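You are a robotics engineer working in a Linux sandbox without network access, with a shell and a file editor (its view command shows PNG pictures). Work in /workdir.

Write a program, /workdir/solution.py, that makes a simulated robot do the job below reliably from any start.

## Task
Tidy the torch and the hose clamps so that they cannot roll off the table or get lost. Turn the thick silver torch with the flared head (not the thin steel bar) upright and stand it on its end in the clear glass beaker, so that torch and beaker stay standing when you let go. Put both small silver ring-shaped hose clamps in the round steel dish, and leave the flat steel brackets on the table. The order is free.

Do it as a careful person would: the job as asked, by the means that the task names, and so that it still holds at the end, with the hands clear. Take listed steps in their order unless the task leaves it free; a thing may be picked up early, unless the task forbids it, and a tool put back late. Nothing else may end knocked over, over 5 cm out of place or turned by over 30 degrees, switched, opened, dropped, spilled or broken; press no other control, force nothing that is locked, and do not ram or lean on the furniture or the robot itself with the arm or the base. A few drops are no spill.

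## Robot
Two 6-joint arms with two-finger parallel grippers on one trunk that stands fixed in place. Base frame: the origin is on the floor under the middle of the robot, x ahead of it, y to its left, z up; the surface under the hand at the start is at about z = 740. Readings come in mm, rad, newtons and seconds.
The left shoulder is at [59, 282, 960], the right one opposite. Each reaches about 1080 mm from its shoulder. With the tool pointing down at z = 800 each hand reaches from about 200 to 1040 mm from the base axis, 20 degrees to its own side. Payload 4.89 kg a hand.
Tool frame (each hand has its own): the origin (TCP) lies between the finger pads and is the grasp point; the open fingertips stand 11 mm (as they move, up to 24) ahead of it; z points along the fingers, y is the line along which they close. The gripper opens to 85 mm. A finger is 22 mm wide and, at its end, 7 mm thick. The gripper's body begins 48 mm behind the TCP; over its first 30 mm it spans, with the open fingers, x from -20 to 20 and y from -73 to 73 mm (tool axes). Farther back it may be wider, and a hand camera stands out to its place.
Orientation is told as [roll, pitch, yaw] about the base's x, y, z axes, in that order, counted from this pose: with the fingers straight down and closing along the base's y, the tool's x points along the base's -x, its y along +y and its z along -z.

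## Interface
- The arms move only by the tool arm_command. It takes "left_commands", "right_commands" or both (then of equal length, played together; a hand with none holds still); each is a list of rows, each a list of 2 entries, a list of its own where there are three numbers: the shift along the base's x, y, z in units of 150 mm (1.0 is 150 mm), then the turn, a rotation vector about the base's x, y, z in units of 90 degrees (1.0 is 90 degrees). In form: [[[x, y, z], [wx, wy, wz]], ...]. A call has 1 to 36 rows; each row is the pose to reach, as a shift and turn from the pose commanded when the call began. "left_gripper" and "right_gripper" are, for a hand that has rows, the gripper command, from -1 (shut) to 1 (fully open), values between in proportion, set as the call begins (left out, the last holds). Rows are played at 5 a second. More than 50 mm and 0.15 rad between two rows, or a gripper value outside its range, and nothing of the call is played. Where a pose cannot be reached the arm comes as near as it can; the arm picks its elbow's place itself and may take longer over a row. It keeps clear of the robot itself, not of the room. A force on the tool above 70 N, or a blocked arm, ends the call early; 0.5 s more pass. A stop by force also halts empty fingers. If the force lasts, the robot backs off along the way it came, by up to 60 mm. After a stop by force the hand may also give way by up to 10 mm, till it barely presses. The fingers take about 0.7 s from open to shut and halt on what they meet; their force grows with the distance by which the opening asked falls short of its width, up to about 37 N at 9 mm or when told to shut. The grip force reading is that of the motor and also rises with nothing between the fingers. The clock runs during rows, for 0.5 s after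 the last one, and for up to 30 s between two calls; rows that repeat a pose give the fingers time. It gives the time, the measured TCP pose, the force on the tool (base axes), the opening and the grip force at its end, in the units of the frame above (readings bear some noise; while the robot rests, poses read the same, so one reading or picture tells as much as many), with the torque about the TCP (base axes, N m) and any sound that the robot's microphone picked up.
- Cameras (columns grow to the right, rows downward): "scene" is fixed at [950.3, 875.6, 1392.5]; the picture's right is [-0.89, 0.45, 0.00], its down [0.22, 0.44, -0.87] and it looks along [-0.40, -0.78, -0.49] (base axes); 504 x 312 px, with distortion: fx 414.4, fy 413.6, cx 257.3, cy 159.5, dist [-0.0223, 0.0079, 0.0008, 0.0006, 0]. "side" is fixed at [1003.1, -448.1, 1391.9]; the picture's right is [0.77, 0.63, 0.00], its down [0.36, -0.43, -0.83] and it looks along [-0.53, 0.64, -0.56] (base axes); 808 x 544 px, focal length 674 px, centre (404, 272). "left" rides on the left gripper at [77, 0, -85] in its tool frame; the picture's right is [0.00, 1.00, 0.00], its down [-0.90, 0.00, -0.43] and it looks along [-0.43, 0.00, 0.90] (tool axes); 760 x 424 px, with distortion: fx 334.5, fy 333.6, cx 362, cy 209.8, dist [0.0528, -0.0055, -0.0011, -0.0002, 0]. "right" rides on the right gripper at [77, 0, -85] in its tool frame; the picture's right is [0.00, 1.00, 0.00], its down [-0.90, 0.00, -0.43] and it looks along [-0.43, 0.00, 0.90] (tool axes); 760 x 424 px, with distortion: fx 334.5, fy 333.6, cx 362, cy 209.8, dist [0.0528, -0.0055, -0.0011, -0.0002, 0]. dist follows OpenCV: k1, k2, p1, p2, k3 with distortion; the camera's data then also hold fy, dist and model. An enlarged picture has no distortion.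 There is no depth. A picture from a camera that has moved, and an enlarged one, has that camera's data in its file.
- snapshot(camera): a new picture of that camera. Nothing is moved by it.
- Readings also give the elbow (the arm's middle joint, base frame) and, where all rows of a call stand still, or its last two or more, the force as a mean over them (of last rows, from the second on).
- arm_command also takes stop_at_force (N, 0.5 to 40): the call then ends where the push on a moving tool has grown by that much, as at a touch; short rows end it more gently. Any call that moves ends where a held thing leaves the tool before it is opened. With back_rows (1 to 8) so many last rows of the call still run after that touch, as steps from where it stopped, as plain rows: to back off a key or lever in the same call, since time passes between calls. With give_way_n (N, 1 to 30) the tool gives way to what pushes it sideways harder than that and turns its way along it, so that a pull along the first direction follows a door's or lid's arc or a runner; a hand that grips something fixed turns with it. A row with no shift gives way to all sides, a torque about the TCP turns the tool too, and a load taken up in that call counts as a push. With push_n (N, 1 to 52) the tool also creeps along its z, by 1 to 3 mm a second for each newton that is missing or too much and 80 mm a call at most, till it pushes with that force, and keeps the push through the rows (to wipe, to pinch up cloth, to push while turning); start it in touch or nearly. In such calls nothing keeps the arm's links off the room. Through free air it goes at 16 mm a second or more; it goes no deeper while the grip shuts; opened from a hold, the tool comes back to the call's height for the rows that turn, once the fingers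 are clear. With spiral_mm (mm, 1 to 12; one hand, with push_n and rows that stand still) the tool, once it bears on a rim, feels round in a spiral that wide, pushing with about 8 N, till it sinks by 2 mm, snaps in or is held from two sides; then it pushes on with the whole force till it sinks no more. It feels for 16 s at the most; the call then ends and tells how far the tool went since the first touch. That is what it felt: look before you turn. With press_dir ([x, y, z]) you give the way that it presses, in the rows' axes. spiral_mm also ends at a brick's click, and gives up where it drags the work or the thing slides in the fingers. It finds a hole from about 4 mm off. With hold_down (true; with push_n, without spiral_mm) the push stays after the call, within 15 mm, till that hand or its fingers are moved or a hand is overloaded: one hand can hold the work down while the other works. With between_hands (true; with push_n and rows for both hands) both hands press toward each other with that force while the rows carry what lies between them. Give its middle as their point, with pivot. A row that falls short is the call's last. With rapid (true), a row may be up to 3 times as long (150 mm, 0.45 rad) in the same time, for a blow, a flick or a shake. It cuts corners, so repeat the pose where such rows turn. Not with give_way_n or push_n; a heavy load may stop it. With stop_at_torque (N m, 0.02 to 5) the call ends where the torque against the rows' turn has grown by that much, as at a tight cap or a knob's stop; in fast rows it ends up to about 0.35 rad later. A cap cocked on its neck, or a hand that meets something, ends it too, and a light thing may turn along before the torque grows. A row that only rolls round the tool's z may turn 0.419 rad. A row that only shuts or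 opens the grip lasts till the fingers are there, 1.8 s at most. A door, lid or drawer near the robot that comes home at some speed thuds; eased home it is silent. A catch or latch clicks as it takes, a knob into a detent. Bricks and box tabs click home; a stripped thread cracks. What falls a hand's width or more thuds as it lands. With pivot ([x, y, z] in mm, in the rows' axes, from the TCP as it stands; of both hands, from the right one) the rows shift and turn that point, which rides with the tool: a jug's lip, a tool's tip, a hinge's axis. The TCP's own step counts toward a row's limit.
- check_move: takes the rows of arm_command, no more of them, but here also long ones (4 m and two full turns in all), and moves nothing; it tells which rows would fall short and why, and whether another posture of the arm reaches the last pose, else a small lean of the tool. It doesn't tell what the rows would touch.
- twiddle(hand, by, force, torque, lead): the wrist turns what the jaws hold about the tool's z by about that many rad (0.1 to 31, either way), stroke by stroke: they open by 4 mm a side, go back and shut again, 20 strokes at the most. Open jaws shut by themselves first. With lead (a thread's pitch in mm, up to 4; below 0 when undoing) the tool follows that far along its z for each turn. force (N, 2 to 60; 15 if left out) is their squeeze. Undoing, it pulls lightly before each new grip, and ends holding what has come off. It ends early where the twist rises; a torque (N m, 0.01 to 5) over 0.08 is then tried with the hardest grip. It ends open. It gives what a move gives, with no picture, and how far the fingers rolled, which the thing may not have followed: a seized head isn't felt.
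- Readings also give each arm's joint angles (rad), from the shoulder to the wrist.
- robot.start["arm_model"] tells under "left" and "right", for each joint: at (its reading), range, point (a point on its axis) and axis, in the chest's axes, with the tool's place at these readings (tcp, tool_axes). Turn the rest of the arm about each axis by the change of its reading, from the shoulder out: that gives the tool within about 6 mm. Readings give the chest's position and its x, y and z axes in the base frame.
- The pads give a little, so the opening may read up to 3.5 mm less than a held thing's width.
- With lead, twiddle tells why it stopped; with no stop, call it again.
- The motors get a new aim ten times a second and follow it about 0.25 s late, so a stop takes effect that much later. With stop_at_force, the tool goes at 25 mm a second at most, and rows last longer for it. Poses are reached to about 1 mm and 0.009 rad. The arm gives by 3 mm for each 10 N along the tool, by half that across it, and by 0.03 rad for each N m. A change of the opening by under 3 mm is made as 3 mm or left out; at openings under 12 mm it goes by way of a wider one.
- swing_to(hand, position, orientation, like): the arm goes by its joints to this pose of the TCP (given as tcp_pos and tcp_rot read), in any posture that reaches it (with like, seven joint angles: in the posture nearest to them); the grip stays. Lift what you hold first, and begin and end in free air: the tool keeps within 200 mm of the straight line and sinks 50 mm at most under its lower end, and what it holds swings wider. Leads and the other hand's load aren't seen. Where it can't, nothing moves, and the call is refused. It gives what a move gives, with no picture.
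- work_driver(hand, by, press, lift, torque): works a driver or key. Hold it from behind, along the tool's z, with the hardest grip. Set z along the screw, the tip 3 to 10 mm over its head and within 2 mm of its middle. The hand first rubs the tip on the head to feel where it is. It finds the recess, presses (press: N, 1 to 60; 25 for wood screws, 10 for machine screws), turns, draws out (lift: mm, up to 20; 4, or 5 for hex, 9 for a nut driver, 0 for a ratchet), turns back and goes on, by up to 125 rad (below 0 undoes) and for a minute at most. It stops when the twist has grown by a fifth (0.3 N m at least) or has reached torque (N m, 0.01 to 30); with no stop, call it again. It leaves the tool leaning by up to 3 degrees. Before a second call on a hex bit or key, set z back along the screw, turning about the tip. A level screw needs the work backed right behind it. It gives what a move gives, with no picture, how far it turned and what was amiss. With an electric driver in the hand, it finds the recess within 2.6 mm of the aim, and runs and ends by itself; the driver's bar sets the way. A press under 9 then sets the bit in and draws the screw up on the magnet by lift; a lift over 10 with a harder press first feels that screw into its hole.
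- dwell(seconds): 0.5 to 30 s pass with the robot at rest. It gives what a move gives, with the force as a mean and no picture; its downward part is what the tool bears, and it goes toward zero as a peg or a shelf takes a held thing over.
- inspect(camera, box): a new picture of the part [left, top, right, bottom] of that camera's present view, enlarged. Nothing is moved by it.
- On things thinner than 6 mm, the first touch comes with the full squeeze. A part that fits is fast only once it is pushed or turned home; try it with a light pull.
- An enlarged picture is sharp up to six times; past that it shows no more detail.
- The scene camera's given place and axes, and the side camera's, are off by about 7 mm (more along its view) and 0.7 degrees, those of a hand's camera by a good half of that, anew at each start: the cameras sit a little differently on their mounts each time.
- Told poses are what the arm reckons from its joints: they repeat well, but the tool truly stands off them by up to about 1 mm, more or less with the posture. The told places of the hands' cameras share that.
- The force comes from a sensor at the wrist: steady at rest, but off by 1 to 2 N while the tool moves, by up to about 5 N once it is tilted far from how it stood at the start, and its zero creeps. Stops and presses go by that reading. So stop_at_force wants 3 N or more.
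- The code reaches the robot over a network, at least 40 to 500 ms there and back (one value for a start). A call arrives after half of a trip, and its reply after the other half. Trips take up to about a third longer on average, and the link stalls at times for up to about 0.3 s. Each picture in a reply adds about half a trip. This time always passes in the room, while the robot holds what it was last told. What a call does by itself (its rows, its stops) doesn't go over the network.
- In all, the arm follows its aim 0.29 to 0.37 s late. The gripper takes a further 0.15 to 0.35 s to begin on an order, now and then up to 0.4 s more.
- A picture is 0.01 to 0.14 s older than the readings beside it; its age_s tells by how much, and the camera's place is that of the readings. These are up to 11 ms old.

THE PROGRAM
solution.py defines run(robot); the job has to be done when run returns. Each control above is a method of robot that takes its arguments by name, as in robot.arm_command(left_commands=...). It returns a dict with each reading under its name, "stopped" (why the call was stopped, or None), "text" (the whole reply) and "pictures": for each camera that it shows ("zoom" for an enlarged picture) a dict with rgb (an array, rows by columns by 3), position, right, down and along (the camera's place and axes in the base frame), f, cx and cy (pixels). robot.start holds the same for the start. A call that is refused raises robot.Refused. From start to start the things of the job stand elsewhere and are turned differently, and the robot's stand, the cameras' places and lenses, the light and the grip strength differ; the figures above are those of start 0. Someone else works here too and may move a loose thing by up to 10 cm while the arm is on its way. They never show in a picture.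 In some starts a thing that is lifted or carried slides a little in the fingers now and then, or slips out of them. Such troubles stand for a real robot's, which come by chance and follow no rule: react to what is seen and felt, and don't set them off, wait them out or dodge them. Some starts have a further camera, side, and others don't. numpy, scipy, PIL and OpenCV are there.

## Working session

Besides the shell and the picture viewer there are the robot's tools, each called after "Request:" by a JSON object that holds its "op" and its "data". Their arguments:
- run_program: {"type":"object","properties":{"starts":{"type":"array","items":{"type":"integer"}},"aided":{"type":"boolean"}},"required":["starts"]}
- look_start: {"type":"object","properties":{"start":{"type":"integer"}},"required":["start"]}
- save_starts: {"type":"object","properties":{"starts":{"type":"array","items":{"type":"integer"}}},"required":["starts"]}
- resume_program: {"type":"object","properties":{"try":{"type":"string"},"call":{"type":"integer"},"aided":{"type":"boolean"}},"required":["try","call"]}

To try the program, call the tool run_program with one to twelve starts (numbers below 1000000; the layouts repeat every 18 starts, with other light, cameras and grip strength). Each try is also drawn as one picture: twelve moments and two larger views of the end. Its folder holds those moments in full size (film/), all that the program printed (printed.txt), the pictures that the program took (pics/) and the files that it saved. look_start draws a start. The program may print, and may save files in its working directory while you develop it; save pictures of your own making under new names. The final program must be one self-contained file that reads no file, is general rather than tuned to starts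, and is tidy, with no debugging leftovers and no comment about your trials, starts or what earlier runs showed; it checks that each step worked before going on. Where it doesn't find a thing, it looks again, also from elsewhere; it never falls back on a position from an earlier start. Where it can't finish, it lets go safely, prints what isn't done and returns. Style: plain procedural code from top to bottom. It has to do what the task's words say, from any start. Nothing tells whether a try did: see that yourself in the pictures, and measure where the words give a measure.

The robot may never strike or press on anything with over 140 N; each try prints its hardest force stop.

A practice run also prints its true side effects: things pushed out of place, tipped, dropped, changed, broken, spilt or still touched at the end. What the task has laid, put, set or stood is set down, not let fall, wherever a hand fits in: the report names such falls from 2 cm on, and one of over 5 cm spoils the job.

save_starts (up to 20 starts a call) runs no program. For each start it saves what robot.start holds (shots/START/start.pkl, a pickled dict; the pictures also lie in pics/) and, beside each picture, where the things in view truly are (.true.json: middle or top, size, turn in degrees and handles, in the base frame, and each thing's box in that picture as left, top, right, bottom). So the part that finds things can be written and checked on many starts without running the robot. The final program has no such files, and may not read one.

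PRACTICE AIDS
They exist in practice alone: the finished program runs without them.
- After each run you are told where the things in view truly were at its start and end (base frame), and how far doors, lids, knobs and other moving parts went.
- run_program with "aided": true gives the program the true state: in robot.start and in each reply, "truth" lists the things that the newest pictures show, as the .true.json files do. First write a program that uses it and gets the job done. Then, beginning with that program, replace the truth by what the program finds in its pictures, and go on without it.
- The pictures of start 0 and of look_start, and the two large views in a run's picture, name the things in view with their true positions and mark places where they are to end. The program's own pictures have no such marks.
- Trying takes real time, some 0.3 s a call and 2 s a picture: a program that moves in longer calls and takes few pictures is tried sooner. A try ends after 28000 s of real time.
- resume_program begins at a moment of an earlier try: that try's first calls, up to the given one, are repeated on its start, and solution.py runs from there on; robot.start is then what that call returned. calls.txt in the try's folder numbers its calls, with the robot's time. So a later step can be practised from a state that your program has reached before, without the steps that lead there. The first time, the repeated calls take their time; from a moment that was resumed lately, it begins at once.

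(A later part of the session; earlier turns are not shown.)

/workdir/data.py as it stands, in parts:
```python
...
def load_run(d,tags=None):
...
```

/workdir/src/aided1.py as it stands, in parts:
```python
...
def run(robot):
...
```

View /workdir/v/a.png

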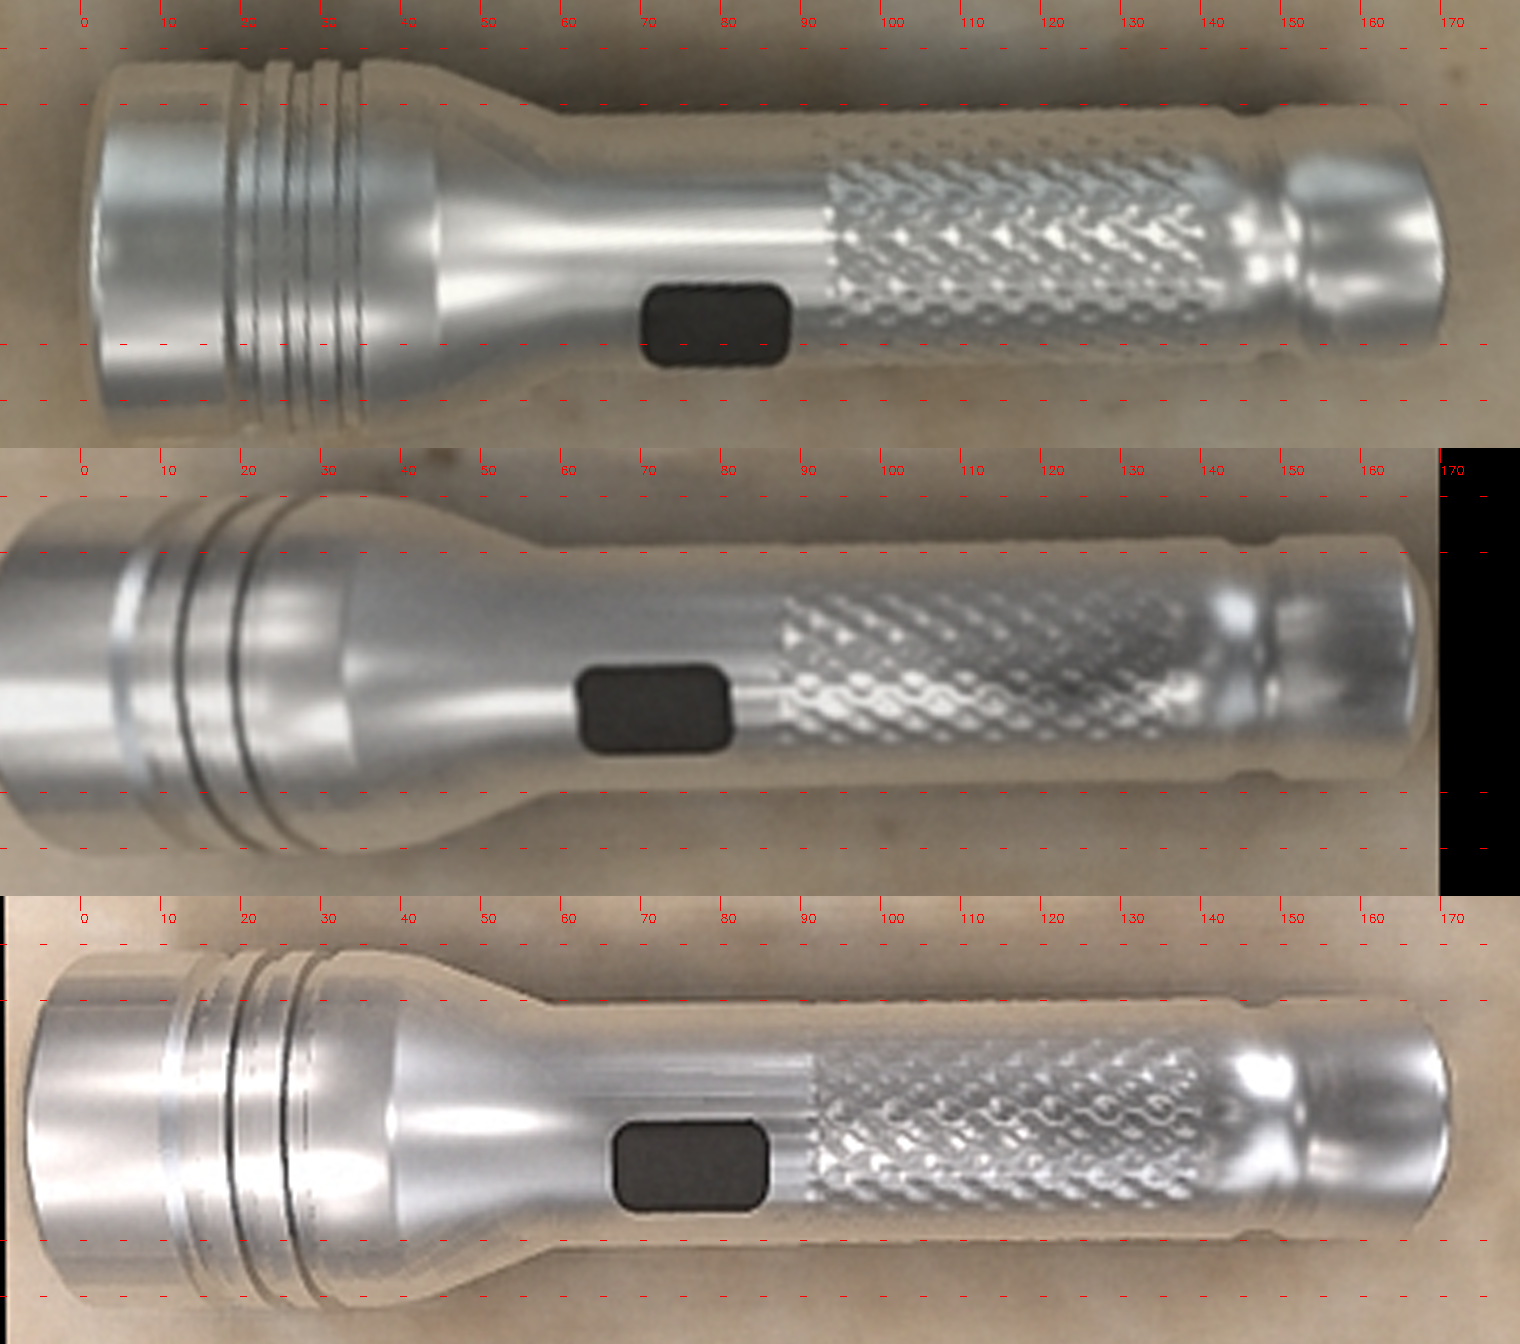

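View /workdir/v/b.png

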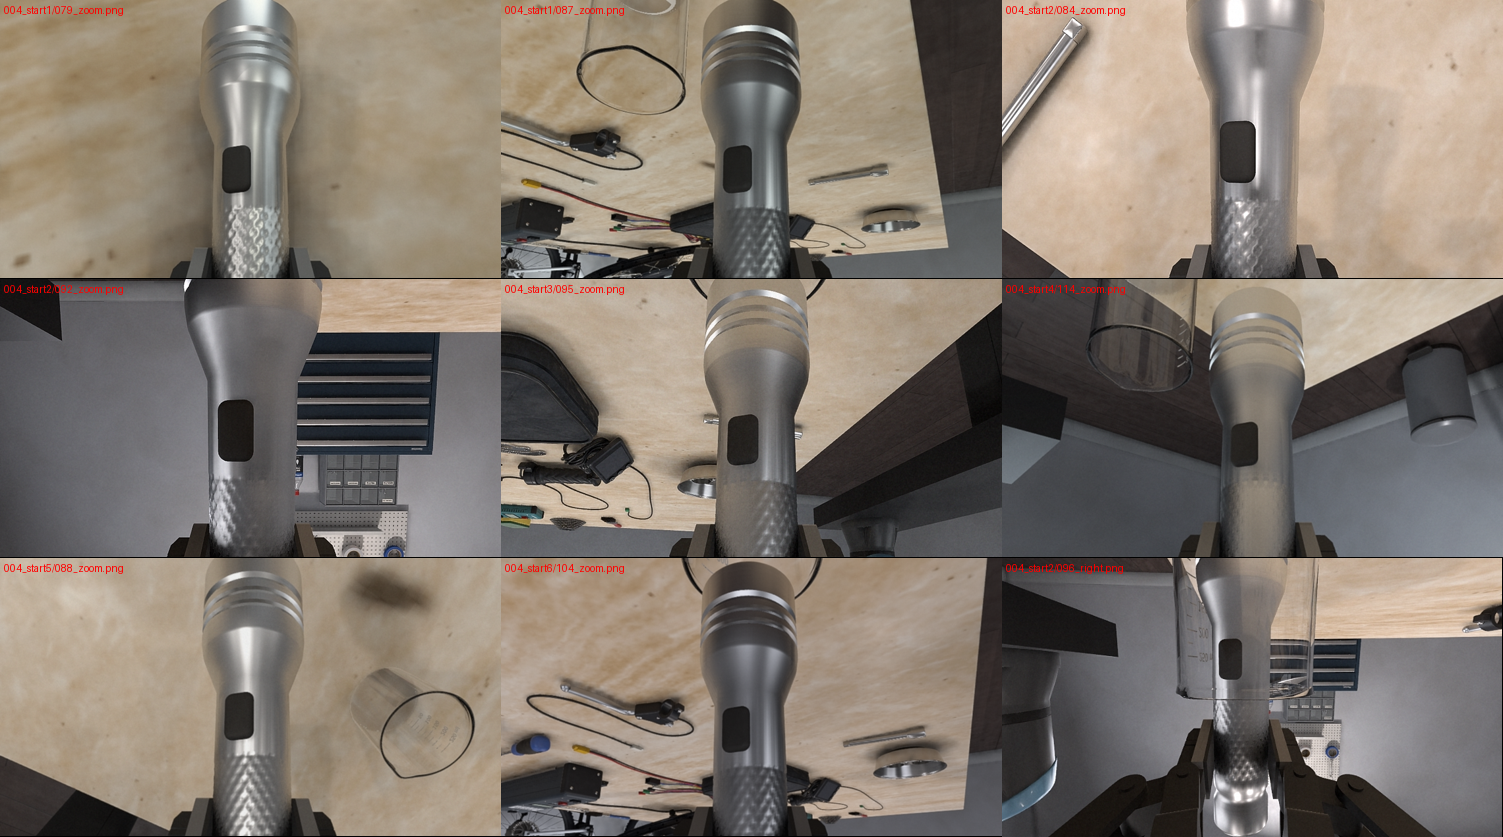

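```bash
cd /workdir; ls; cat src/head.py src/dbg.py src/motion.py
```

```text
cal.pkl
data.py
kin.py
kin_test.py
lg.py
mont.py
pics
runs
shots
solution.py
src
start0
summ.py
t_cal.py
t_glob.py
t_hous.py
t_prof.py
t_rad.py
v
"""Put both hose clamps in the steel dish and stand the torch on its head in the beaker."""
import cv2
import numpy as np
from scipy import ndimage, optimize, signal
from scipy.spatial.transform import Rotation

UP = np.array([0.0, 0.0, 1.0])
TOOL_DOWN = np.diag([-1.0, 1.0, -1.0])
SIDE = {"left": 1, "right": -1}
PARK = {hand: np.array([430.0, 470 * side, 1090, 0, 0]) for hand, side in SIDE.items()}
CAMERA_AT = np.array([77.0, 0.0, -85.0])
CAMERA_ALONG = np.array([-0.43, 0.0, 0.903])
TABLE = 740.0
CLEAR = 7.0
AREA = np.array([[230.0, -900.0], [1080.0, 900.0]])

now = {}
obstacles = {}

import json as _json
_LOG = []
def DBG_move(h, goal):
    r = now
    ex = [l[:150] for l in r['text'].split('\n') if not l.startswith(('t:', 'left_', 'right_', 'chest', 'left joints', 'right joints', 'stopped'))]
    print('  mv', h, r['t'], np.round(goal, 2).tolist(), r[h + '_tcp_pos'], 'F', r[h + '_wrist_force'], 'o', r[h + '_opening'], r[h + '_grasp_force'], (r['stopped'] or '')[:90], ex or '')
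def DBG_pic(tag, h, reply):
    tr = [t for t in reply.get('truth', []) if t['name'] in ('torch', 'hose clamp', 'parts dish', 'measuring beaker')]
    _LOG.append(dict(tag=tag, hand=h, pos=now[h + '_tcp_pos'], rot=now[h + '_tcp_rot'], opening=now[h + '_opening'], truth=tr))
    _json.dump(_LOG, open('log.json', 'w'))
    print('  pic', len(_LOG) - 1, tag, [(t['name'][-6:], t['centre'], t['yaw'], t['tilt']) for t in tr])
def DBG(*a):
    print('  #', *[np.round(x, 2).tolist() if isinstance(x, (np.ndarray, np.floating, float)) else x for x in a])

# ---------------------------------------------------------------- arm geometry
# A pose is [x, y, z, yaw, pitch]: the fingers always close along a level line.

def axes(pose):
    """Tool axes, as columns, of one pose or of many."""
    pose = np.asarray(pose, float)
    angles = np.stack([0 * pose[..., 4], pose[..., 4], pose[..., 3]], -1)
    return Rotation.from_euler("xyz", angles).as_matrix() @ TOOL_DOWN


def heading(angle):
    return np.array([np.cos(angle), np.sin(angle), 0.0])


def wrap(angle):
    return (angle + np.pi) % (2 * np.pi) - np.pi


def here(hand):
    _, pitch, yaw = now[hand + "_tcp_rot"]
    return np.array([*now[hand + "_tcp_pos"], yaw, pitch])


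def raised(pose, height):
    return np.array([pose[0], pose[1], height, pose[3], pose[4]])


def fingertip(opening):
    """How far the fingertips stand ahead of the TCP at this opening."""
    return 11 + 54 * (np.sqrt(1 - ((opening / 2 - 4.8) / 57) ** 2) - 0.75)


def arm_shape(hand, poses):
    """Least margin to the arm's limits (rad) and points of its wrist and forearm, for each pose."""
    side = SIDE[hand]
    base = np.array([60, 420 * side, 960])
    frames = axes(poses)
    x, z = frames[:, :, 0], frames[:, :, 2]
    wrist = poses[:, :3] - 242 * z - base
    swing = np.arctan2(wrist[:, 1], wrist[:, 0])
    swing += side * np.arcsin(np.minimum(134 / np.hypot(wrist[:, 0], wrist[:, 1]), 1))
    out = np.c_[np.cos(swing), np.sin(swing), 0 * swing]
    across = np.cross(UP, out)
    link = np.cross(z, across)
    bend = np.linalg.norm(link, axis=1)
    link /= np.maximum(bend, 1e-6)[:, None]
    knuckle = wrist - 100 * link
    ahead, above = (knuckle * out).sum(1), knuckle[:, 2]
    span = np.hypot(ahead, above)
    elbow = np.arccos(np.clip((span ** 2 - 425 ** 2 - 392 ** 2) / (2 * 425 * 392), -1, 1))
    shoulder = np.arctan2(ahead, above) - np.arctan2(392 * np.sin(elbow), 425 + 392 * np.cos(elbow))
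    roll = np.arctan2((np.cross(link, x) * z).sum(1), -(link * x).sum(1))
    margin = np.min([elbow - 0.2, 2.7 - elbow, 3.0 - abs(roll), bend - 0.35, 1.8 - shoulder], axis=0)
    forearm_end = knuckle + 127 * side * across
    forearm_start = 425 * (np.sin(shoulder)[:, None] * out + np.cos(shoulder)[:, None] * UP)
    points = np.stack([wrist, knuckle, forearm_end, 0.7 * forearm_end + 0.3 * forearm_start], 1)
    return margin, points + base


def hand_balls(opening):
    """Balls (x, y, z, radius in the tool frame) that cover the hand; the first two are its pads."""
    half = opening / 2
    pairs = [(0, half + 4, 3, 13), (0, half + 10, -28, 17), (0, half + 16, -55, 20),
             (0, 36, -80, 24), (82, 18, -95, 27)]
    balls = [(x, sign * y, z, r) for x, y, z, r in pairs for sign in (1, -1)]
    return np.array(balls + [(0, 0, z, 46) for z in (-105, -135, -165, -200)], float)


def clearance(hand, poses, opening, load=()):
    """Least distance of the arm, the hand and the balls of its load from the known obstacles."""
    balls = np.array([*hand_balls(opening), *load])
    centres = poses[:, None, :3] + np.einsum("nij,kj->nki", axes(poses), balls[:, :3])
    centres = np.concatenate([centres, arm_shape(hand, poses)[1]], 1)
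    radii = np.r_[balls[:, 3], 62, 62, 62, 50]
    gaps = centres[..., 2] - TABLE - radii
    gaps[:, :2] = np.inf
    gaps[:, len(balls) - len(load):len(balls)] += CLEAR
    for distance, top in obstacles.values():
        flat = np.maximum(distance(centres[..., :2]), 0)
        gaps = np.minimum(gaps, np.hypot(flat, np.maximum(centres[..., 2] - top, 0)) - radii)
    return gaps.min()


def note_round_obstacle(name, centre, radius, top):
    middle = np.array(centre[:2])
    obstacles[name] = (lambda xy: np.linalg.norm(xy - middle, axis=-1) - radius, top)


def path_through(poses, step=35, turn=0.12):
    """Straight pieces through the poses, in steps that start and end gently; without the first pose."""
    pieces = []
    for a, b in zip(poses, poses[1:]):
        change = b - a
        count = int(max(np.linalg.norm(change[:3]) / step, np.hypot(*change[3:]) / turn)) + 1
        shares = np.arange(1, count + 1) / count
        if count > 1:
            shares = np.r_[0.4 / count, shares[:-1], 1 - 0.3 / count, 1]
        pieces.append(a + shares[:, None] * change)
    return np.concatenate(pieces)


def is_free(hand, poses, opening, load=()):
    path = path_through(poses)
    if arm_shape(hand, path)[0].min() < min(0, arm_shape(hand, poses[0][None])[0][0] - 0.03):
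        return False
    at_start = clearance(hand, poses[0][None], opening, load)
    return clearance(hand, path, opening, load) > min(CLEAR, at_start - 2)


def route(hand, start, goal, opening, load=()):
    """Poses of a free way from start to goal, or None."""
    if arm_shape(hand, goal[None])[0][0] < 0:
        return None
    short = wrap(goal[3] - start[3])
    top = max(start[2], goal[2])
    for turn in (short, short - np.copysign(2 * np.pi, short)):
        end = np.r_[goal[:3], start[3] + turn, goal[4]]
        ways = [[start, raised(start, top), raised(end, top), end]]
        ways.append([start, raised(start, top + 90), raised(end, top + 90), end])
        middle = (start + end) / 2
        hub = np.r_[0.6 * middle[:2] + 0.4 * PARK[hand][:2], max(top, 1020), middle[3], 0]
        ways.append([start, raised(start, max(start[2], 930)), hub, raised(end, max(end[2], 930)), end])
        if min(start[2], goal[2]) > 930:
            ways.insert(0, [start, end])
        for way in ways:
            way = [start] + [b for a, b in zip(way, way[1:]) if abs(b - a).max() > 1e-6] or [start]
            if len(way) == 1 or is_free(hand, way, opening, load):
                return way + [end] * (len(way) == 1)
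    return None


# ---------------------------------------------------------------- moving

def rows_for(hand, path):
    start = np.array(now[hand + "_tcp_pos"])
    frame = Rotation.from_euler("xyz", now[hand + "_tcp_rot"]).as_matrix() @ TOOL_DOWN
    turns = Rotation.from_matrix(axes(path) @ frame.T).as_rotvec()
    return [[((pose[:3] - start) / 150).tolist(), (turn / (np.pi / 2)).tolist()]
            for pose, turn in zip(path, turns)]


def robot_allows(robot, hand, poses):
    """The robot's own verdict on a way, which also covers its body and its other arm."""
    path = path_through(poses, 120, 0.5)
    path = path[np.unique(np.linspace(0, len(path) - 1, 36).round().astype(int))]
    try:
        reply = robot.check_move(**{hand + "_commands": rows_for(hand, path)})
    except robot.Refused:
        return False
    return "fall short" not in reply["text"]


def follow(robot, hand, poses, step=35, turn=0.12, opening=None, touch=None):
    """Play the way through the poses; True if the hand got to its end."""
    path = path_through(poses, step, turn)
    for part in np.array_split(path, (len(path) + 23) // 24):
        order = {hand + "_commands": rows_for(hand, np.r_[part, part[-1:]])}
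        if opening is not None:
            order[hand + "_gripper"] = opening / 42.5 - 1
        if touch:
            order["stop_at_force"] = touch
        now.update(robot.arm_command(**order))
        DBG_move(hand, part[-1])
        if now["stopped"] or np.linalg.norm(here(hand)[:3] - part[-1, :3]) > 4 \
                or abs(wrap(here(hand)[3:] - part[-1, 3:])).max() > 0.03:
            return False
    return True


def straight(robot, hand, goal, step=20, touch=None):
    start = here(hand)
    end = np.r_[goal[:3], start[3] + wrap(goal[3] - start[3]), goal[4]]
    return follow(robot, hand, [start, end], step, 0.08, touch=touch)


def go(robot, hand, goal, opening=None, load=()):
    """Move to the goal by a free way; slowly if something is held."""
    way = route(hand, here(hand), np.asarray(goal, float), opening or now[hand + "_opening"], load)
    if way is None:
        return False
    step, turn = (25, 0.1) if len(load) else (40, 0.125)
    return follow(robot, hand, way, step, turn, opening)


def set_grip(robot, hand, opening):
    """Open or shut the fingers with the hand at rest, and give the opening reached."""
    still = [[[0, 0, 0], [0, 0, 0]]] * 6
    now.update(robot.arm_command(**{hand + "_commands": still, hand + "_gripper": opening / 42.5 - 1}))
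    DBG_move(hand, here(hand))
    return now[hand + "_opening"]


def view_pose(target, yaw, pitch, distance):
    """The pose from which the hand's camera looks at the target from this distance."""
    frame = axes([0, 0, 0, yaw, pitch])
    return np.r_[np.asarray(target) - frame @ (CAMERA_AT + distance * CAMERA_ALONG), yaw, pitch]
```

```bash
cd /workdir; cat src/camera.py src/circles.py src/aided1.py data.py
```

```text
# ---------------------------------------------------------------- pictures

def mounted(shot, fix):
    """The picture with its camera shifted and turned by fix (mm, rad, in the camera's axes)."""
    frame = shot["frame"] @ Rotation.from_rotvec(fix[3:]).as_matrix()
    return dict(shot, frame=frame, place=shot["place"] + shot["frame"] @ fix[:3])


def to_shot(picture):
    frame = np.array([picture["right"], picture["down"], picture["along"]], float).T
    return dict(rgb=np.asarray(picture["rgb"], np.uint8), place=np.array(picture["position"], float), frame=frame,
                f=picture["f"], centre=np.array([picture["cx"], picture["cy"]]))


def project(shot, points):
    local = (np.asarray(points) - shot["place"]) @ shot["frame"]
    return shot["f"] * local[..., :2] / np.maximum(local[..., 2:], 1.0) + shot["centre"]


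def cast(shot, pixels, height):
    """Where the rays through the pixels meet the level plane at this height."""
    flat = (np.asarray(pixels, float) - shot["centre"]) / shot["f"]
    rays = np.concatenate([flat, np.ones_like(flat[..., :1])], -1) @ shot["frame"].T
    return shot["place"] + rays * (height - shot["place"][2]) / np.minimum(rays[..., 2:], -0.05)


def top_view(shot, height, low, high, cell):
    """The picture redrawn on a level plane: rows run along x and columns along y, from low to high."""
    xs, ys = np.arange(low[0], high[0], cell), np.arange(low[1], high[1], cell)
    grid = np.stack(np.broadcast_arrays(xs[:, None], ys[None, :], height), -1)
    pixels = project(shot, grid).astype(np.float32)
    rgb = shot["rgb"].astype(np.float32)
    shrink = cell * shot["f"] / np.linalg.norm(grid[len(xs) // 2, len(ys) // 2] - shot["place"])
    if shrink > 1.3:
        rgb = cv2.GaussianBlur(rgb, (0, 0), 0.4 * shrink)
    view = cv2.remap(rgb, pixels, None, cv2.INTER_LINEAR, borderMode=cv2.BORDER_REPLICATE)
    inside = ((pixels > 2) & (pixels < np.array(rgb.shape[1::-1]) - 3)).all(-1)
    return view, inside


def log_grey(rgb):
    return np.log(rgb.astype(np.float32).mean(-1) + 12)


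def warmth(rgb):
    """How much redder than blue: high on the wood, near zero on steel and on black things."""
    rgb = rgb.astype(np.float32)
    return np.log((rgb[..., 0] + 12) / (rgb[..., 2] + 12))


def grain_matches(first, second, middle):
    """Pixel pairs at which two pictures show the same spot of the wood's grain."""
    low, half, reach = np.array(middle[:2]) - 300, 16, 22
    grains, woods = [], []
    for shot in (first, second):
        view, inside = top_view(shot, TABLE, low, low + 600, 1.0)
        grey = log_grey(view)
        grains.append(cv2.GaussianBlur(grey, (0, 0), 1.2) - cv2.GaussianBlur(grey, (0, 0), 5))
        wood = inside & (grey > np.percentile(grey[inside], 80) - 0.6) & (abs(grains[-1]) < 0.2)
        woods.append(ndimage.minimum_filter(wood, 2 * half + 7))
    spots = []
    for i in range(half + reach, 600 - half - reach, 18):
        for j in range(half + reach, 600 - half - reach, 18):
            if not (woods[0][i, j] and woods[1][i, j]):
                continue
            wide = half + reach
            fit = cv2.matchTemplate(grains[1][i - wide:i + wide + 1, j - wide:j + wide + 1],
                                    grains[0][i - half:i + half + 1, j - half:j + half + 1], cv2.TM_CCOEFF_NORMED)
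            if fit.max() > 0.65:
                spots.append([[i, j], [i, j] + peak_of(fit) - reach])
    spots = np.reshape(spots, (-1, 2, 2)) + low
    spots = np.concatenate([spots, np.full((len(spots), 2, 1), TABLE)], -1)
    return project(first, spots[:, 0]), project(second, spots[:, 1])


def peak_of(scores):
    """Row and column of the highest score, to a fraction of a cell."""
    i, j = np.unravel_index(np.argmax(scores), scores.shape)
    peak = np.array([i, j], float)
    if 0 < i < scores.shape[0] - 1 and 0 < j < scores.shape[1] - 1:
        for axis, (a, b, c) in enumerate((scores[i - 1:i + 2, j], scores[i, j - 1:j + 2])):
            peak[axis] += 0.5 * (a - c) / min(a - 2 * b + c, -1e-9)
    return peak


def mount_error(shots, middle):
    """The shift and turn of a hand's camera that make its pictures of the table agree."""
    pairs = [(a, b, *grain_matches(a, b, middle)) for n, a in enumerate(shots) for b in shots[:n]]
    DBG([len(p[2]) for p in pairs])
    spread = np.array([5, 5, 6, 0.01, 0.01, 0.01])

    def misfit(scaled):
        fix = scaled * spread
        gaps = [cast(mounted(a, fix), at_a, TABLE) - cast(mounted(b, fix), at_b, TABLE) for a, b, at_a, at_b in pairs]
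        return np.r_[np.concatenate(gaps)[:, :2].ravel(), scaled]

    scaled = np.zeros(6)
    for tolerance in (4, 0.8):
        scaled = optimize.least_squares(misfit, scaled, loss="cauchy", f_scale=tolerance).x
    DBG(np.median(abs(misfit(0*scaled))),np.median(abs(misfit(scaled))))
    return scaled * spread


# ---------------------------------------------------------------- round things

def edge_field(rgb, faint):
    """Edges as complex numbers: twice their direction, and a size that levels off above faint."""
    logs = cv2.GaussianBlur(np.log(rgb.astype(np.float32) + 12), (0, 0), 0.8)
    slopes = (cv2.Sobel(logs, -1, 0, 1) + 1j * cv2.Sobel(logs, -1, 1, 0)) / 8
    squares = (slopes ** 2).mean(-1)
    return squares / (abs(squares) + faint ** 2)


def circle_scores(field, radius):
    """For each cell, how well edges run along the circle of this radius (in cells) around it; 1 at best."""
    reach = int(radius + 4)
    rows, columns = np.mgrid[-reach:reach + 1, -reach:reach + 1]
    weight = np.exp(-0.5 * ((np.hypot(rows, columns) - radius) / 0.9) ** 2)
    pattern = weight * np.exp(-2j * np.arctan2(columns, rows)) / weight.sum()
    return signal.fftconvolve(field, pattern.astype(np.complex64), "same").real


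def footprint(shot, height):
    """Corners of the part of the work area that the picture may show on a level plane."""
    rows, columns = shot["rgb"].shape[:2]
    corners = cast(shot, [[0, 0], [columns, 0], [0, rows], [columns, rows]], height)[:, :2]
    return np.maximum(corners.min(0), AREA[0]), np.minimum(corners.max(0), AREA[1])


def circles_in(shot, radius, height, cell, least):
    """Scores and centres of level circles of this radius at this height, best first."""
    low, high = footprint(shot, height)
    if (high - low).min() < radius:
        return []
    view, inside = top_view(shot, height, low, high, cell)
    scores = circle_scores(edge_field(view, 0.025) * inside, radius / cell)
    peaks = (scores > least) & (scores == ndimage.maximum_filter(scores, int(radius / cell)))
    found = [(scores[i, j], np.r_[low + cell * np.array([i, j]), height]) for i, j in np.argwhere(peaks)]
    return sorted(found, key=lambda item: -item[0])


TR={}
def pic(robot,h,tag,box=None):
    r=robot.inspect(camera=h,box=box) if box else robot.snapshot(camera=h)
    DBG_pic(tag,h,r)
    for n in ('torch','hose clamp','parts dish','measuring beaker'):
        l=[t for t in r['truth'] if t['name']==n]
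        if l:TR[n]=l
    if 'measuring beaker' in TR: note_round_obstacle('beaker',TR['measuring beaker'][0]['centre'],39,836)
    if 'parts dish' in TR: note_round_obstacle('dish',TR['parts dish'][0]['centre'],76,783)
    return r
def torch_balls(lean,off,drop):
    R=axes([0,0,0,0,lean])
    return [(*(R.T@np.array([off,0,s-drop])),r) for s,r in((15,27),(45,22),(80,16),(150,16))]
def run(robot):
    now.update(robot.start)
    for h,s in SIDE.items():
        c=[540,330*s,740]
        for yaw,pitch,rng in((0,.25,500),(1.4*s,0,380),(0,-.15,330),(-1.4*s,0,380)):
            print(go(robot,h,view_pose(c,yaw,pitch,rng)));pic(robot,h,'cal')
        if h=='left':
            go(robot,h,[780,280,1080,0,.1]);pic(robot,h,'far');r=pic(robot,h,'farz',[172,70,552,282])
            cl=TR['hose clamp']
        go(robot,h,PARK[h])
    h='left'
    for i,t in enumerate(cl):
        c=np.array(t['centre'])+[7,4,0]
        for att in range(3):
            go(robot,h,[c[0]-10,c[1],900,0,0],62);pic(robot,h,'ring',[202,90,522,268])
            t=min(TR['hose clamp'],key=lambda t:np.linalg.norm(t['centre']-c));a=np.radians(t['yaw'])
            c=np.array(t['centre'])-4*heading(a)+7*heading(a+np.pi/2);yaw=wrap(a+np.pi)
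            go(robot,h,[c[0],c[1],820,yaw,0]);pic(robot,h,'ringnear',[212,140,512,307])
            t=min(TR['hose clamp'],key=lambda t:np.linalg.norm(t['centre']-c));a=np.radians(t['yaw'])
            c2=np.array(t['centre'])-4*heading(a)+7*heading(a+np.pi/2)
            if np.linalg.norm(c2-c)>3:print('MOVED');continue
            straight(robot,h,[c[0],c[1],c[2]+19,yaw,0],10,5)
            w=set_grip(robot,h,0)
            ok=straight(robot,h,raised(here(h),850),15)
            d=TR['parts dish'][0]['centre']
            if ok and now[h+'_opening']>30: ok=go(robot,h,[d[0]+25,d[1],880,0,0],load=[(0,0,20,30)])
            pic(robot,h,'dish')
            if not ok or now[h+'_opening']<30:
                print('LOST');set_grip(robot,h,62);go(robot,h,raised(here(h),1000));pic(robot,h,'lost');continue
            d=TR['parts dish'][0]['centre']
            straight(robot,h,[d[0]+27*(1-2*i),d[1],800,0,0])
            straight(robot,h,raised(here(h),760),3,4)
            set_grip(robot,h,52);straight(robot,h,raised(here(h),850))
            go(robot,h,view_pose([d[0],d[1],770],0,.3,230));pic(robot,h,'indish',[142,80,582,325])
            break
    go(robot,h,PARK[h],85)
    h='right'
    for att in range(3):
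        b=np.array(TR['measuring beaker'][0]['centre'])
        go(robot,h,view_pose([b[0],b[1],835],0,.1,260));pic(robot,h,'beaker')
        t=TR['torch'][0]
        go(robot,h,view_pose(t['centre'],0,.1,330));pic(robot,h,'torch',[162,90,562,313])
        t=TR['torch'][0];a=np.radians(t['yaw']);e=heading(a)
        for th in np.radians([45,38,30,22]):
            z=740+2+fingertip(30)*np.cos(th)+11*np.sin(th)
            g=np.r_[np.array(t['centre'][:2])-42*e[:2],z,a+np.pi,th]
            way=route(h,here(h),raised(g,z+70),52)
            ok=way is not None and is_free(h,[raised(g,900),g],52)
            print('tilt',th,ok,clearance(h,g[None],52))
            if ok:
                r=robot.check_move(right_commands=rows_for(h,path_through(way+[raised(way[-1],z)],120,.5)));print(r['text'])
                if 'short' not in r['text']:break
        else: print('NOPLAN');return
        follow(robot,h,way,40,.125,52);pic(robot,h,'torchnear',[2,0,722,400])
        if np.linalg.norm(np.array(TR['torch'][0]['centre'])-t['centre'])>3:print('MOVED');continue
        straight(robot,h,g,10,5);set_grip(robot,h,0);pic(robot,h,'held0',[112,0,612,278])
        lean=th-np.pi/2-.057;off=z-756;drop=125.5
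        load=torch_balls(lean,off,drop)
        ok=straight(robot,h,raised(here(h),890),15);pic(robot,h,'held1',[112,0,612,278])
        best=None
        if ok:
            mid=np.r_[here(h)[:2],990,here(h)[3],(th+lean)/2]
            ok=follow(robot,h,[here(h),mid],25,.1);pic(robot,h,'held2',[112,0,612,278])
        if ok:
            b=np.array(TR['measuring beaker'][0]['centre'])
            for fy in np.radians(np.arange(0,360,15)):
                f=heading(fy);s=np.cross(UP,f)
                top=np.r_[(b-off*f)[:2],855+drop,fy,lean];low=raised(top,742+drop)
                look=top+np.r_[-70*f+80*s,0,0]
                way=route(h,here(h),look,30,load)
                if way is None or not is_free(h,[look,top,low,low+np.r_[-60*f+40*UP,0,0]],50):continue
                m=arm_shape(h,path_through([look,top,low]))[0].min()
                cost=abs(way[-1][3]-way[0][3])*.15-min(m,.5)
                if best is None or cost<best[0]:best=(cost,way,look,top,low,f)
            if best is None: print('NOPLAN2');return
            _,way,look,top,low,f=best
            ok=follow(robot,h,way,25,.1);pic(robot,h,'held3',[112,0,612,278]);pic(robot,h,'beakerside')
        if not ok or now[h+'_opening']<20:
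            print('LOST');set_grip(robot,h,62);go(robot,h,view_pose([*here(h)[:2],740],0,.1,450));now.update(robot.dwell(seconds=3));pic(robot,h,'lost');continue
        b=np.array(TR['measuring beaker'][0]['centre']);top[:2]=(b-off*f)[:2]
        straight(robot,h,top);pic(robot,h,'held4',[112,0,612,278])
        straight(robot,h,raised(top,725+drop),5,4);pic(robot,h,'in')
        set_grip(robot,h,50)
        straight(robot,h,here(h)+np.r_[-60*f+40*UP,0,0],15);pic(robot,h,'stand')
        straight(robot,h,raised(here(h),1000))
        go(robot,h,view_pose([b[0],b[1],835],0,0,330));pic(robot,h,'final',[172,90,552,302])
        break
import json,glob,os,numpy as np,cv2
def load_run(d,tags=None):
    log=json.load(open(d+'/log.json'))
    fs=[f for f in sorted(glob.glob(d+'/pics/*.png'),key=lambda f:int(os.path.basename(f).split('_')[0])) if not os.path.basename(f).startswith('000')]
    out=[]
    for l,f in zip(log,fs):
        if tags and l['tag'] not in tags: continue
        p=json.load(open(f[:-4]+'.json'));rgb=cv2.imread(f)[:,:,::-1].copy()
        if 'dist' in p:
            K=np.array([[p['f'],0,p['cx']],[0,p['fy'],p['cy']],[0,0,1]]);K2=K.copy();K2[1,1]=p['f']
            rgb=cv2.undistort(rgb,K,np.array(p['dist']),None,K2)
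        p['rgb']=rgb;l=dict(l);l['raw']=p;l['file']=f;out.append(l)
    return out
def tr(l,name): return [t for t in l['truth'] if t['name']==name]
```

```bash
cd /workdir; cat t_cal.py t_glob.py t_hous.py mont.py; ls runs; ls runs/004_start1 runs/004_start1/pics | head -70; python - <<'E'
import json
l=json.load(open('runs/004_start1/log.json'))
for e in l: print(e['tag'],e['hand'],e['pos'],e['rot'])
print(l[-3])
E
```

```text
import sys,time,pickle
from data import *
exec(''.join(open(f'src/{n}.py').read() for n in('head','dbg','motion','camera')))
cal={}
for d in sys.argv[1:]:
    L=load_run(d,['cal'])
    for h,s in SIDE.items():
        t=time.time()
        shots=[to_shot(l['raw']) for l in L if l['hand']==h]
        fix=mount_error(shots,[540,330*s]);cal[d,h]=fix
        print(d,h,np.round(fix[:3],1),np.round(np.degrees(fix[3:]),2),round(time.time()-t,1))
pickle.dump(cal,open('cal.pkl','wb'))
import sys,time,pickle
from data import *
exec(''.join(open(f'src/{n}.py').read() for n in('head','dbg','motion','camera','circles')))
cal=pickle.load(open('cal.pkl','rb'))
for tags,name,r,z,cell,tol in((['far'],'hose clamp',19.5,755,.9,14),(['farz'],'hose clamp',19.5,755,.6,14),(['cal'],'hose clamp',19.5,755,.9,14),(['indish'],'hose clamp',19.5,766,.4,14),(['cal'],'measuring beaker',34.3,835,1.3,8),(['cal'],'parts dish',73.5,782,1.6,8)):
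  print(tags,name);T=[];Fa=[];t0=time.time();n=0
  for d in sorted(glob.glob('runs/004_start*')):
    for l in load_run(d,tags):
        s=mounted(to_shot(l['raw']),cal[d,l['hand']]);n+=1
        cs=circles_in(s,r,z,cell,.2)
        used=set()
        for t in tr(l,name):
            c=np.array([*t['centre'][:2],z]);px=project(s,c)
            m=[i for i,(sc,p) in enumerate(cs) if np.linalg.norm(p-c)<tol];used|=set(m)
            if 25<px[0]<735 and 25<px[1]<(250 if tags!=['farz'] and tags!=['indish'] else 400):T.append(cs[m[0]][0] if m else 0)
        f=[c for i,c in enumerate(cs) if i not in used]
        Fa+= [(round(float(a),2),d[-2:],b[:2].round().tolist()) for a,b in f[:1]]
  print('  true',np.round(sorted(T),2));print('  false',sorted(Fa)[::-1][:6],(time.time()-t0)/n)
import sys,time,pickle
from data import *
exec(''.join(open(f'src/{n}.py').read() for n in('head','dbg','motion','camera','circles')))
cal=pickle.load(open('cal.pkl','rb'))
ims=[]
for d in sorted(glob.glob('runs/004_start*')):
    row=[]
    for l in load_run(d,['ring','ringnear'])[:4]:
        s=mounted(to_shot(l['raw']),cal[d,l['hand']])
        cs=circles_in(s,19.5,756,.3,.5)
        c=min(cs,key=lambda c:np.linalg.norm(c[1][:2]-l['pos'][:2]))[1]
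        v,_=top_view(s,753,c[:2]-42,c[:2]+42,.35)
        row.append(v[:240,:240].astype(np.uint8))
    ims.append(np.concatenate(row,0))
cv2.imwrite('v/a.png',np.concatenate(ims,1)[:,:,::-1])
import sys
from PIL import Image,ImageDraw
out,cols,scale,*fs=sys.argv[1:];cols=int(cols);scale=float(scale)
W,H=int(760*scale),int(424*scale)
im=Image.new('RGB',(W*cols,H*((len(fs)+cols-1)//cols)))
for i,f in enumerate(fs):
    a=Image.open(f).convert('RGB');a.thumbnail((W,H)) if a.width>W or a.height>H else None
    ImageDraw.Draw(a).text((4,4),f.replace('runs/','').replace('pics/',''),fill=(255,0,0))
    im.paste(a,((i%cols)*W,(i//cols)*H))
im.save(out)
002_start0
003_start0
003_start2
004_start1
004_start2
004_start3
004_start4
004_start5
004_start6
runs/004_start1:
calls.txt
film
film.png
log.json
pics
printed.txt
solution.py

runs/004_start1/pics:
000_left.json
000_left.png
000_right.json
000_right.png
000_scene.json
000_scene.png
000_side.json
000_side.png
002_left.json
002_left.png
005_left.json
005_left.png
007_left.json
007_left.png
010_left.json
010_left.png
012_left.json
012_left.png
013_zoom.json
013_zoom.png
017_right.json
017_right.png
020_right.json
020_right.png
022_right.json
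022_right.png
025_right.json
025_right.png
029_zoom.json
029_zoom.png
031_zoom.json
031_zoom.png
039_left.json
039_left.png
047_zoom.json
047_zoom.png
049_zoom.json
049_zoom.png
052_zoom.json
052_zoom.png
059_left.json
059_left.png
066_zoom.json
066_zoom.png
070_right.json
070_right.png
072_zoom.json
072_zoom.png
076_zoom.json
076_zoom.png
079_zoom.json
079_zoom.png
082_zoom.json
082_zoom.png
084_zoom.json
084_zoom.png
087_zoom.json
087_zoom.png
088_right.json
088_right.png
cal left [496.5, 330.0, 1129.5] [-0.002, 0.249, 0.0]
cal left [525.8, 245.5, 997.5] [0.005, 0.0, 1.396]
cal left [444.1, 329.5, 941.6] [-0.007, -0.145, 0.007]
cal left [525.2, 415.1, 998.1] [0.0, -0.002, -1.403]
far left [779.3, 280.0, 1079.5] [-0.002, 0.098, -0.002]
farz left [779.3, 280.0, 1079.5] [-0.002, 0.098, -0.002]
cal right [497.5, -329.9, 1128.9] [0.0, 0.251, 0.002]
cal right [524.7, -244.9, 998.1] [0.0, -0.002, -1.404]
cal right [443.9, -329.7, 941.5] [-0.004, -0.152, 0.0]
cal right [525.9, -415.7, 997.9] [0.007, 0.005, 1.402]
ring left [866.3, 207.6, 899.7] [0.0, 0.004, -0.004]
ringnear left [875.9, 208.6, 820.1] [-0.002, -0.003, 1.574]
dish left [505.1, 222.4, 880.5] [0.0, 0.0, 0.002]
indish left [495.2, 222.1, 894.0] [-0.002, 0.299, 0.0]
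ring left [895.4, 143.2, 899.9] [0.004, 0.0, 0.0]
ringnear left [906.3, 143.0, 820.2] [-0.002, -0.003, 1.571]
dish left [505.3, 221.7, 880.1] [0.002, 0.002, 0.002]
indish left [495.2, 221.9, 894.0] [-0.007, 0.297, -0.003]
beaker right [502.1, -611.2, 987.1] [0.004, 0.097, 0.0]
torch right [559.9, -419.9, 980.7] [-0.002, 0.103, -0.002]
torchnear right [612.1, -379.1, 836.2] [0.0, 0.785, 1.347]
held0 right [612.4, -379.1, 767.0] [0.0, 0.785, 1.339]
held1 right [612.2, -379.3, 889.9] [0.002, 0.784, 1.34]
held2 right [612.4, -379.5, 990.2] [-0.005, -0.021, 1.344]
held3 right [412.5, -640.6, 980.2] [0.005, -0.846, 1.046]
beakerside right [412.5, -640.6, 980.2] [0.005, -0.846, 1.046]
held4 right [517.1, -620.1, 981.1] [-0.004, -0.841, 1.047]
in right [516.8, -620.0, 867.7] [0.005, -0.843, 1.042]
stand right [486.3, -672.3, 907.1] [0.007, -0.845, 1.04]
final right [457.6, -611.0, 1047.9] [-0.004, -0.003, 0.001]
{'tag': 'in', 'hand': 'right', 'pos': [516.8, -620.0, 867.7], 'rot': [0.005, -0.843, 1.042], 'opening': 30.0, 'truth': [{'name': 'torch', 'centre': [520.0, -614.0, 826.0], 'size': [167.0, 44.0, 44.0], 'yaw': 72.0, 'tilt': 93, 'foot_top_z': [741.0, 911.0], 'handles': [[522.0, -611.0, 850.0]]}, {'name': 'measuring beaker', 'centre': [522.0, -611.0, 787.0], 'size': [75.0, 71.0, 95.0], 'yaw': 43.0, 'tilt': 0, 'foot_top_z': [740.0, 835.0]}, {'name': 'hose clamp', 'centre': [503.0, 229.0, 760.0], 'size': [49.0, 26.0, 12.0], 'yaw': 180.0, 'tilt': 0, 'foot_top_z': [754.0, 766.0]}, {'name': 'parts dish', 'centre': [480.0, 222.0, 761.0], 'size': [150.0, 146.0, 42.0], 'yaw': 20.0, 'tilt': 0, 'foot_top_z': [740.0, 782.0]}, {'name': 'hose clamp', 'centre': [449.0, 230.0, 760.0], 'size': [49.0, 26.0, 12.0], 'yaw': -180.0, 'tilt': 0, 'foot_top_z': [754.0, 766.0]}]}
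```

View /workdir/start0/pics/000_side.png

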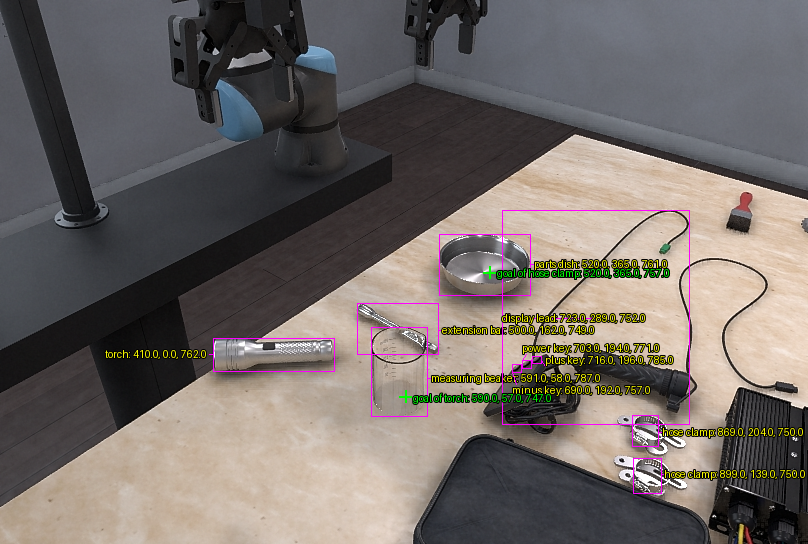

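```bash
cd /workdir; python - <<'E'
from data import *
import subprocess
fs=[]
for d in sorted(glob.glob('runs/004_start*')):
    for l in load_run(d,['torch','torchnear']): fs.append(l['file'])
print(len(fs))
subprocess.run(['python','mont.py','v/a.png','3','0.62']+fs)
fs=[]
for d in sorted(glob.glob('runs/004_start*')):
    for l in load_run(d,['cal']):
        if l['hand']=='right' and abs(l['rot'][1]-.25)<.05: fs.append(l['file'])
subprocess.run(['python','mont.py','v/b.png','2','1']+fs)
E
```

```text
14
```

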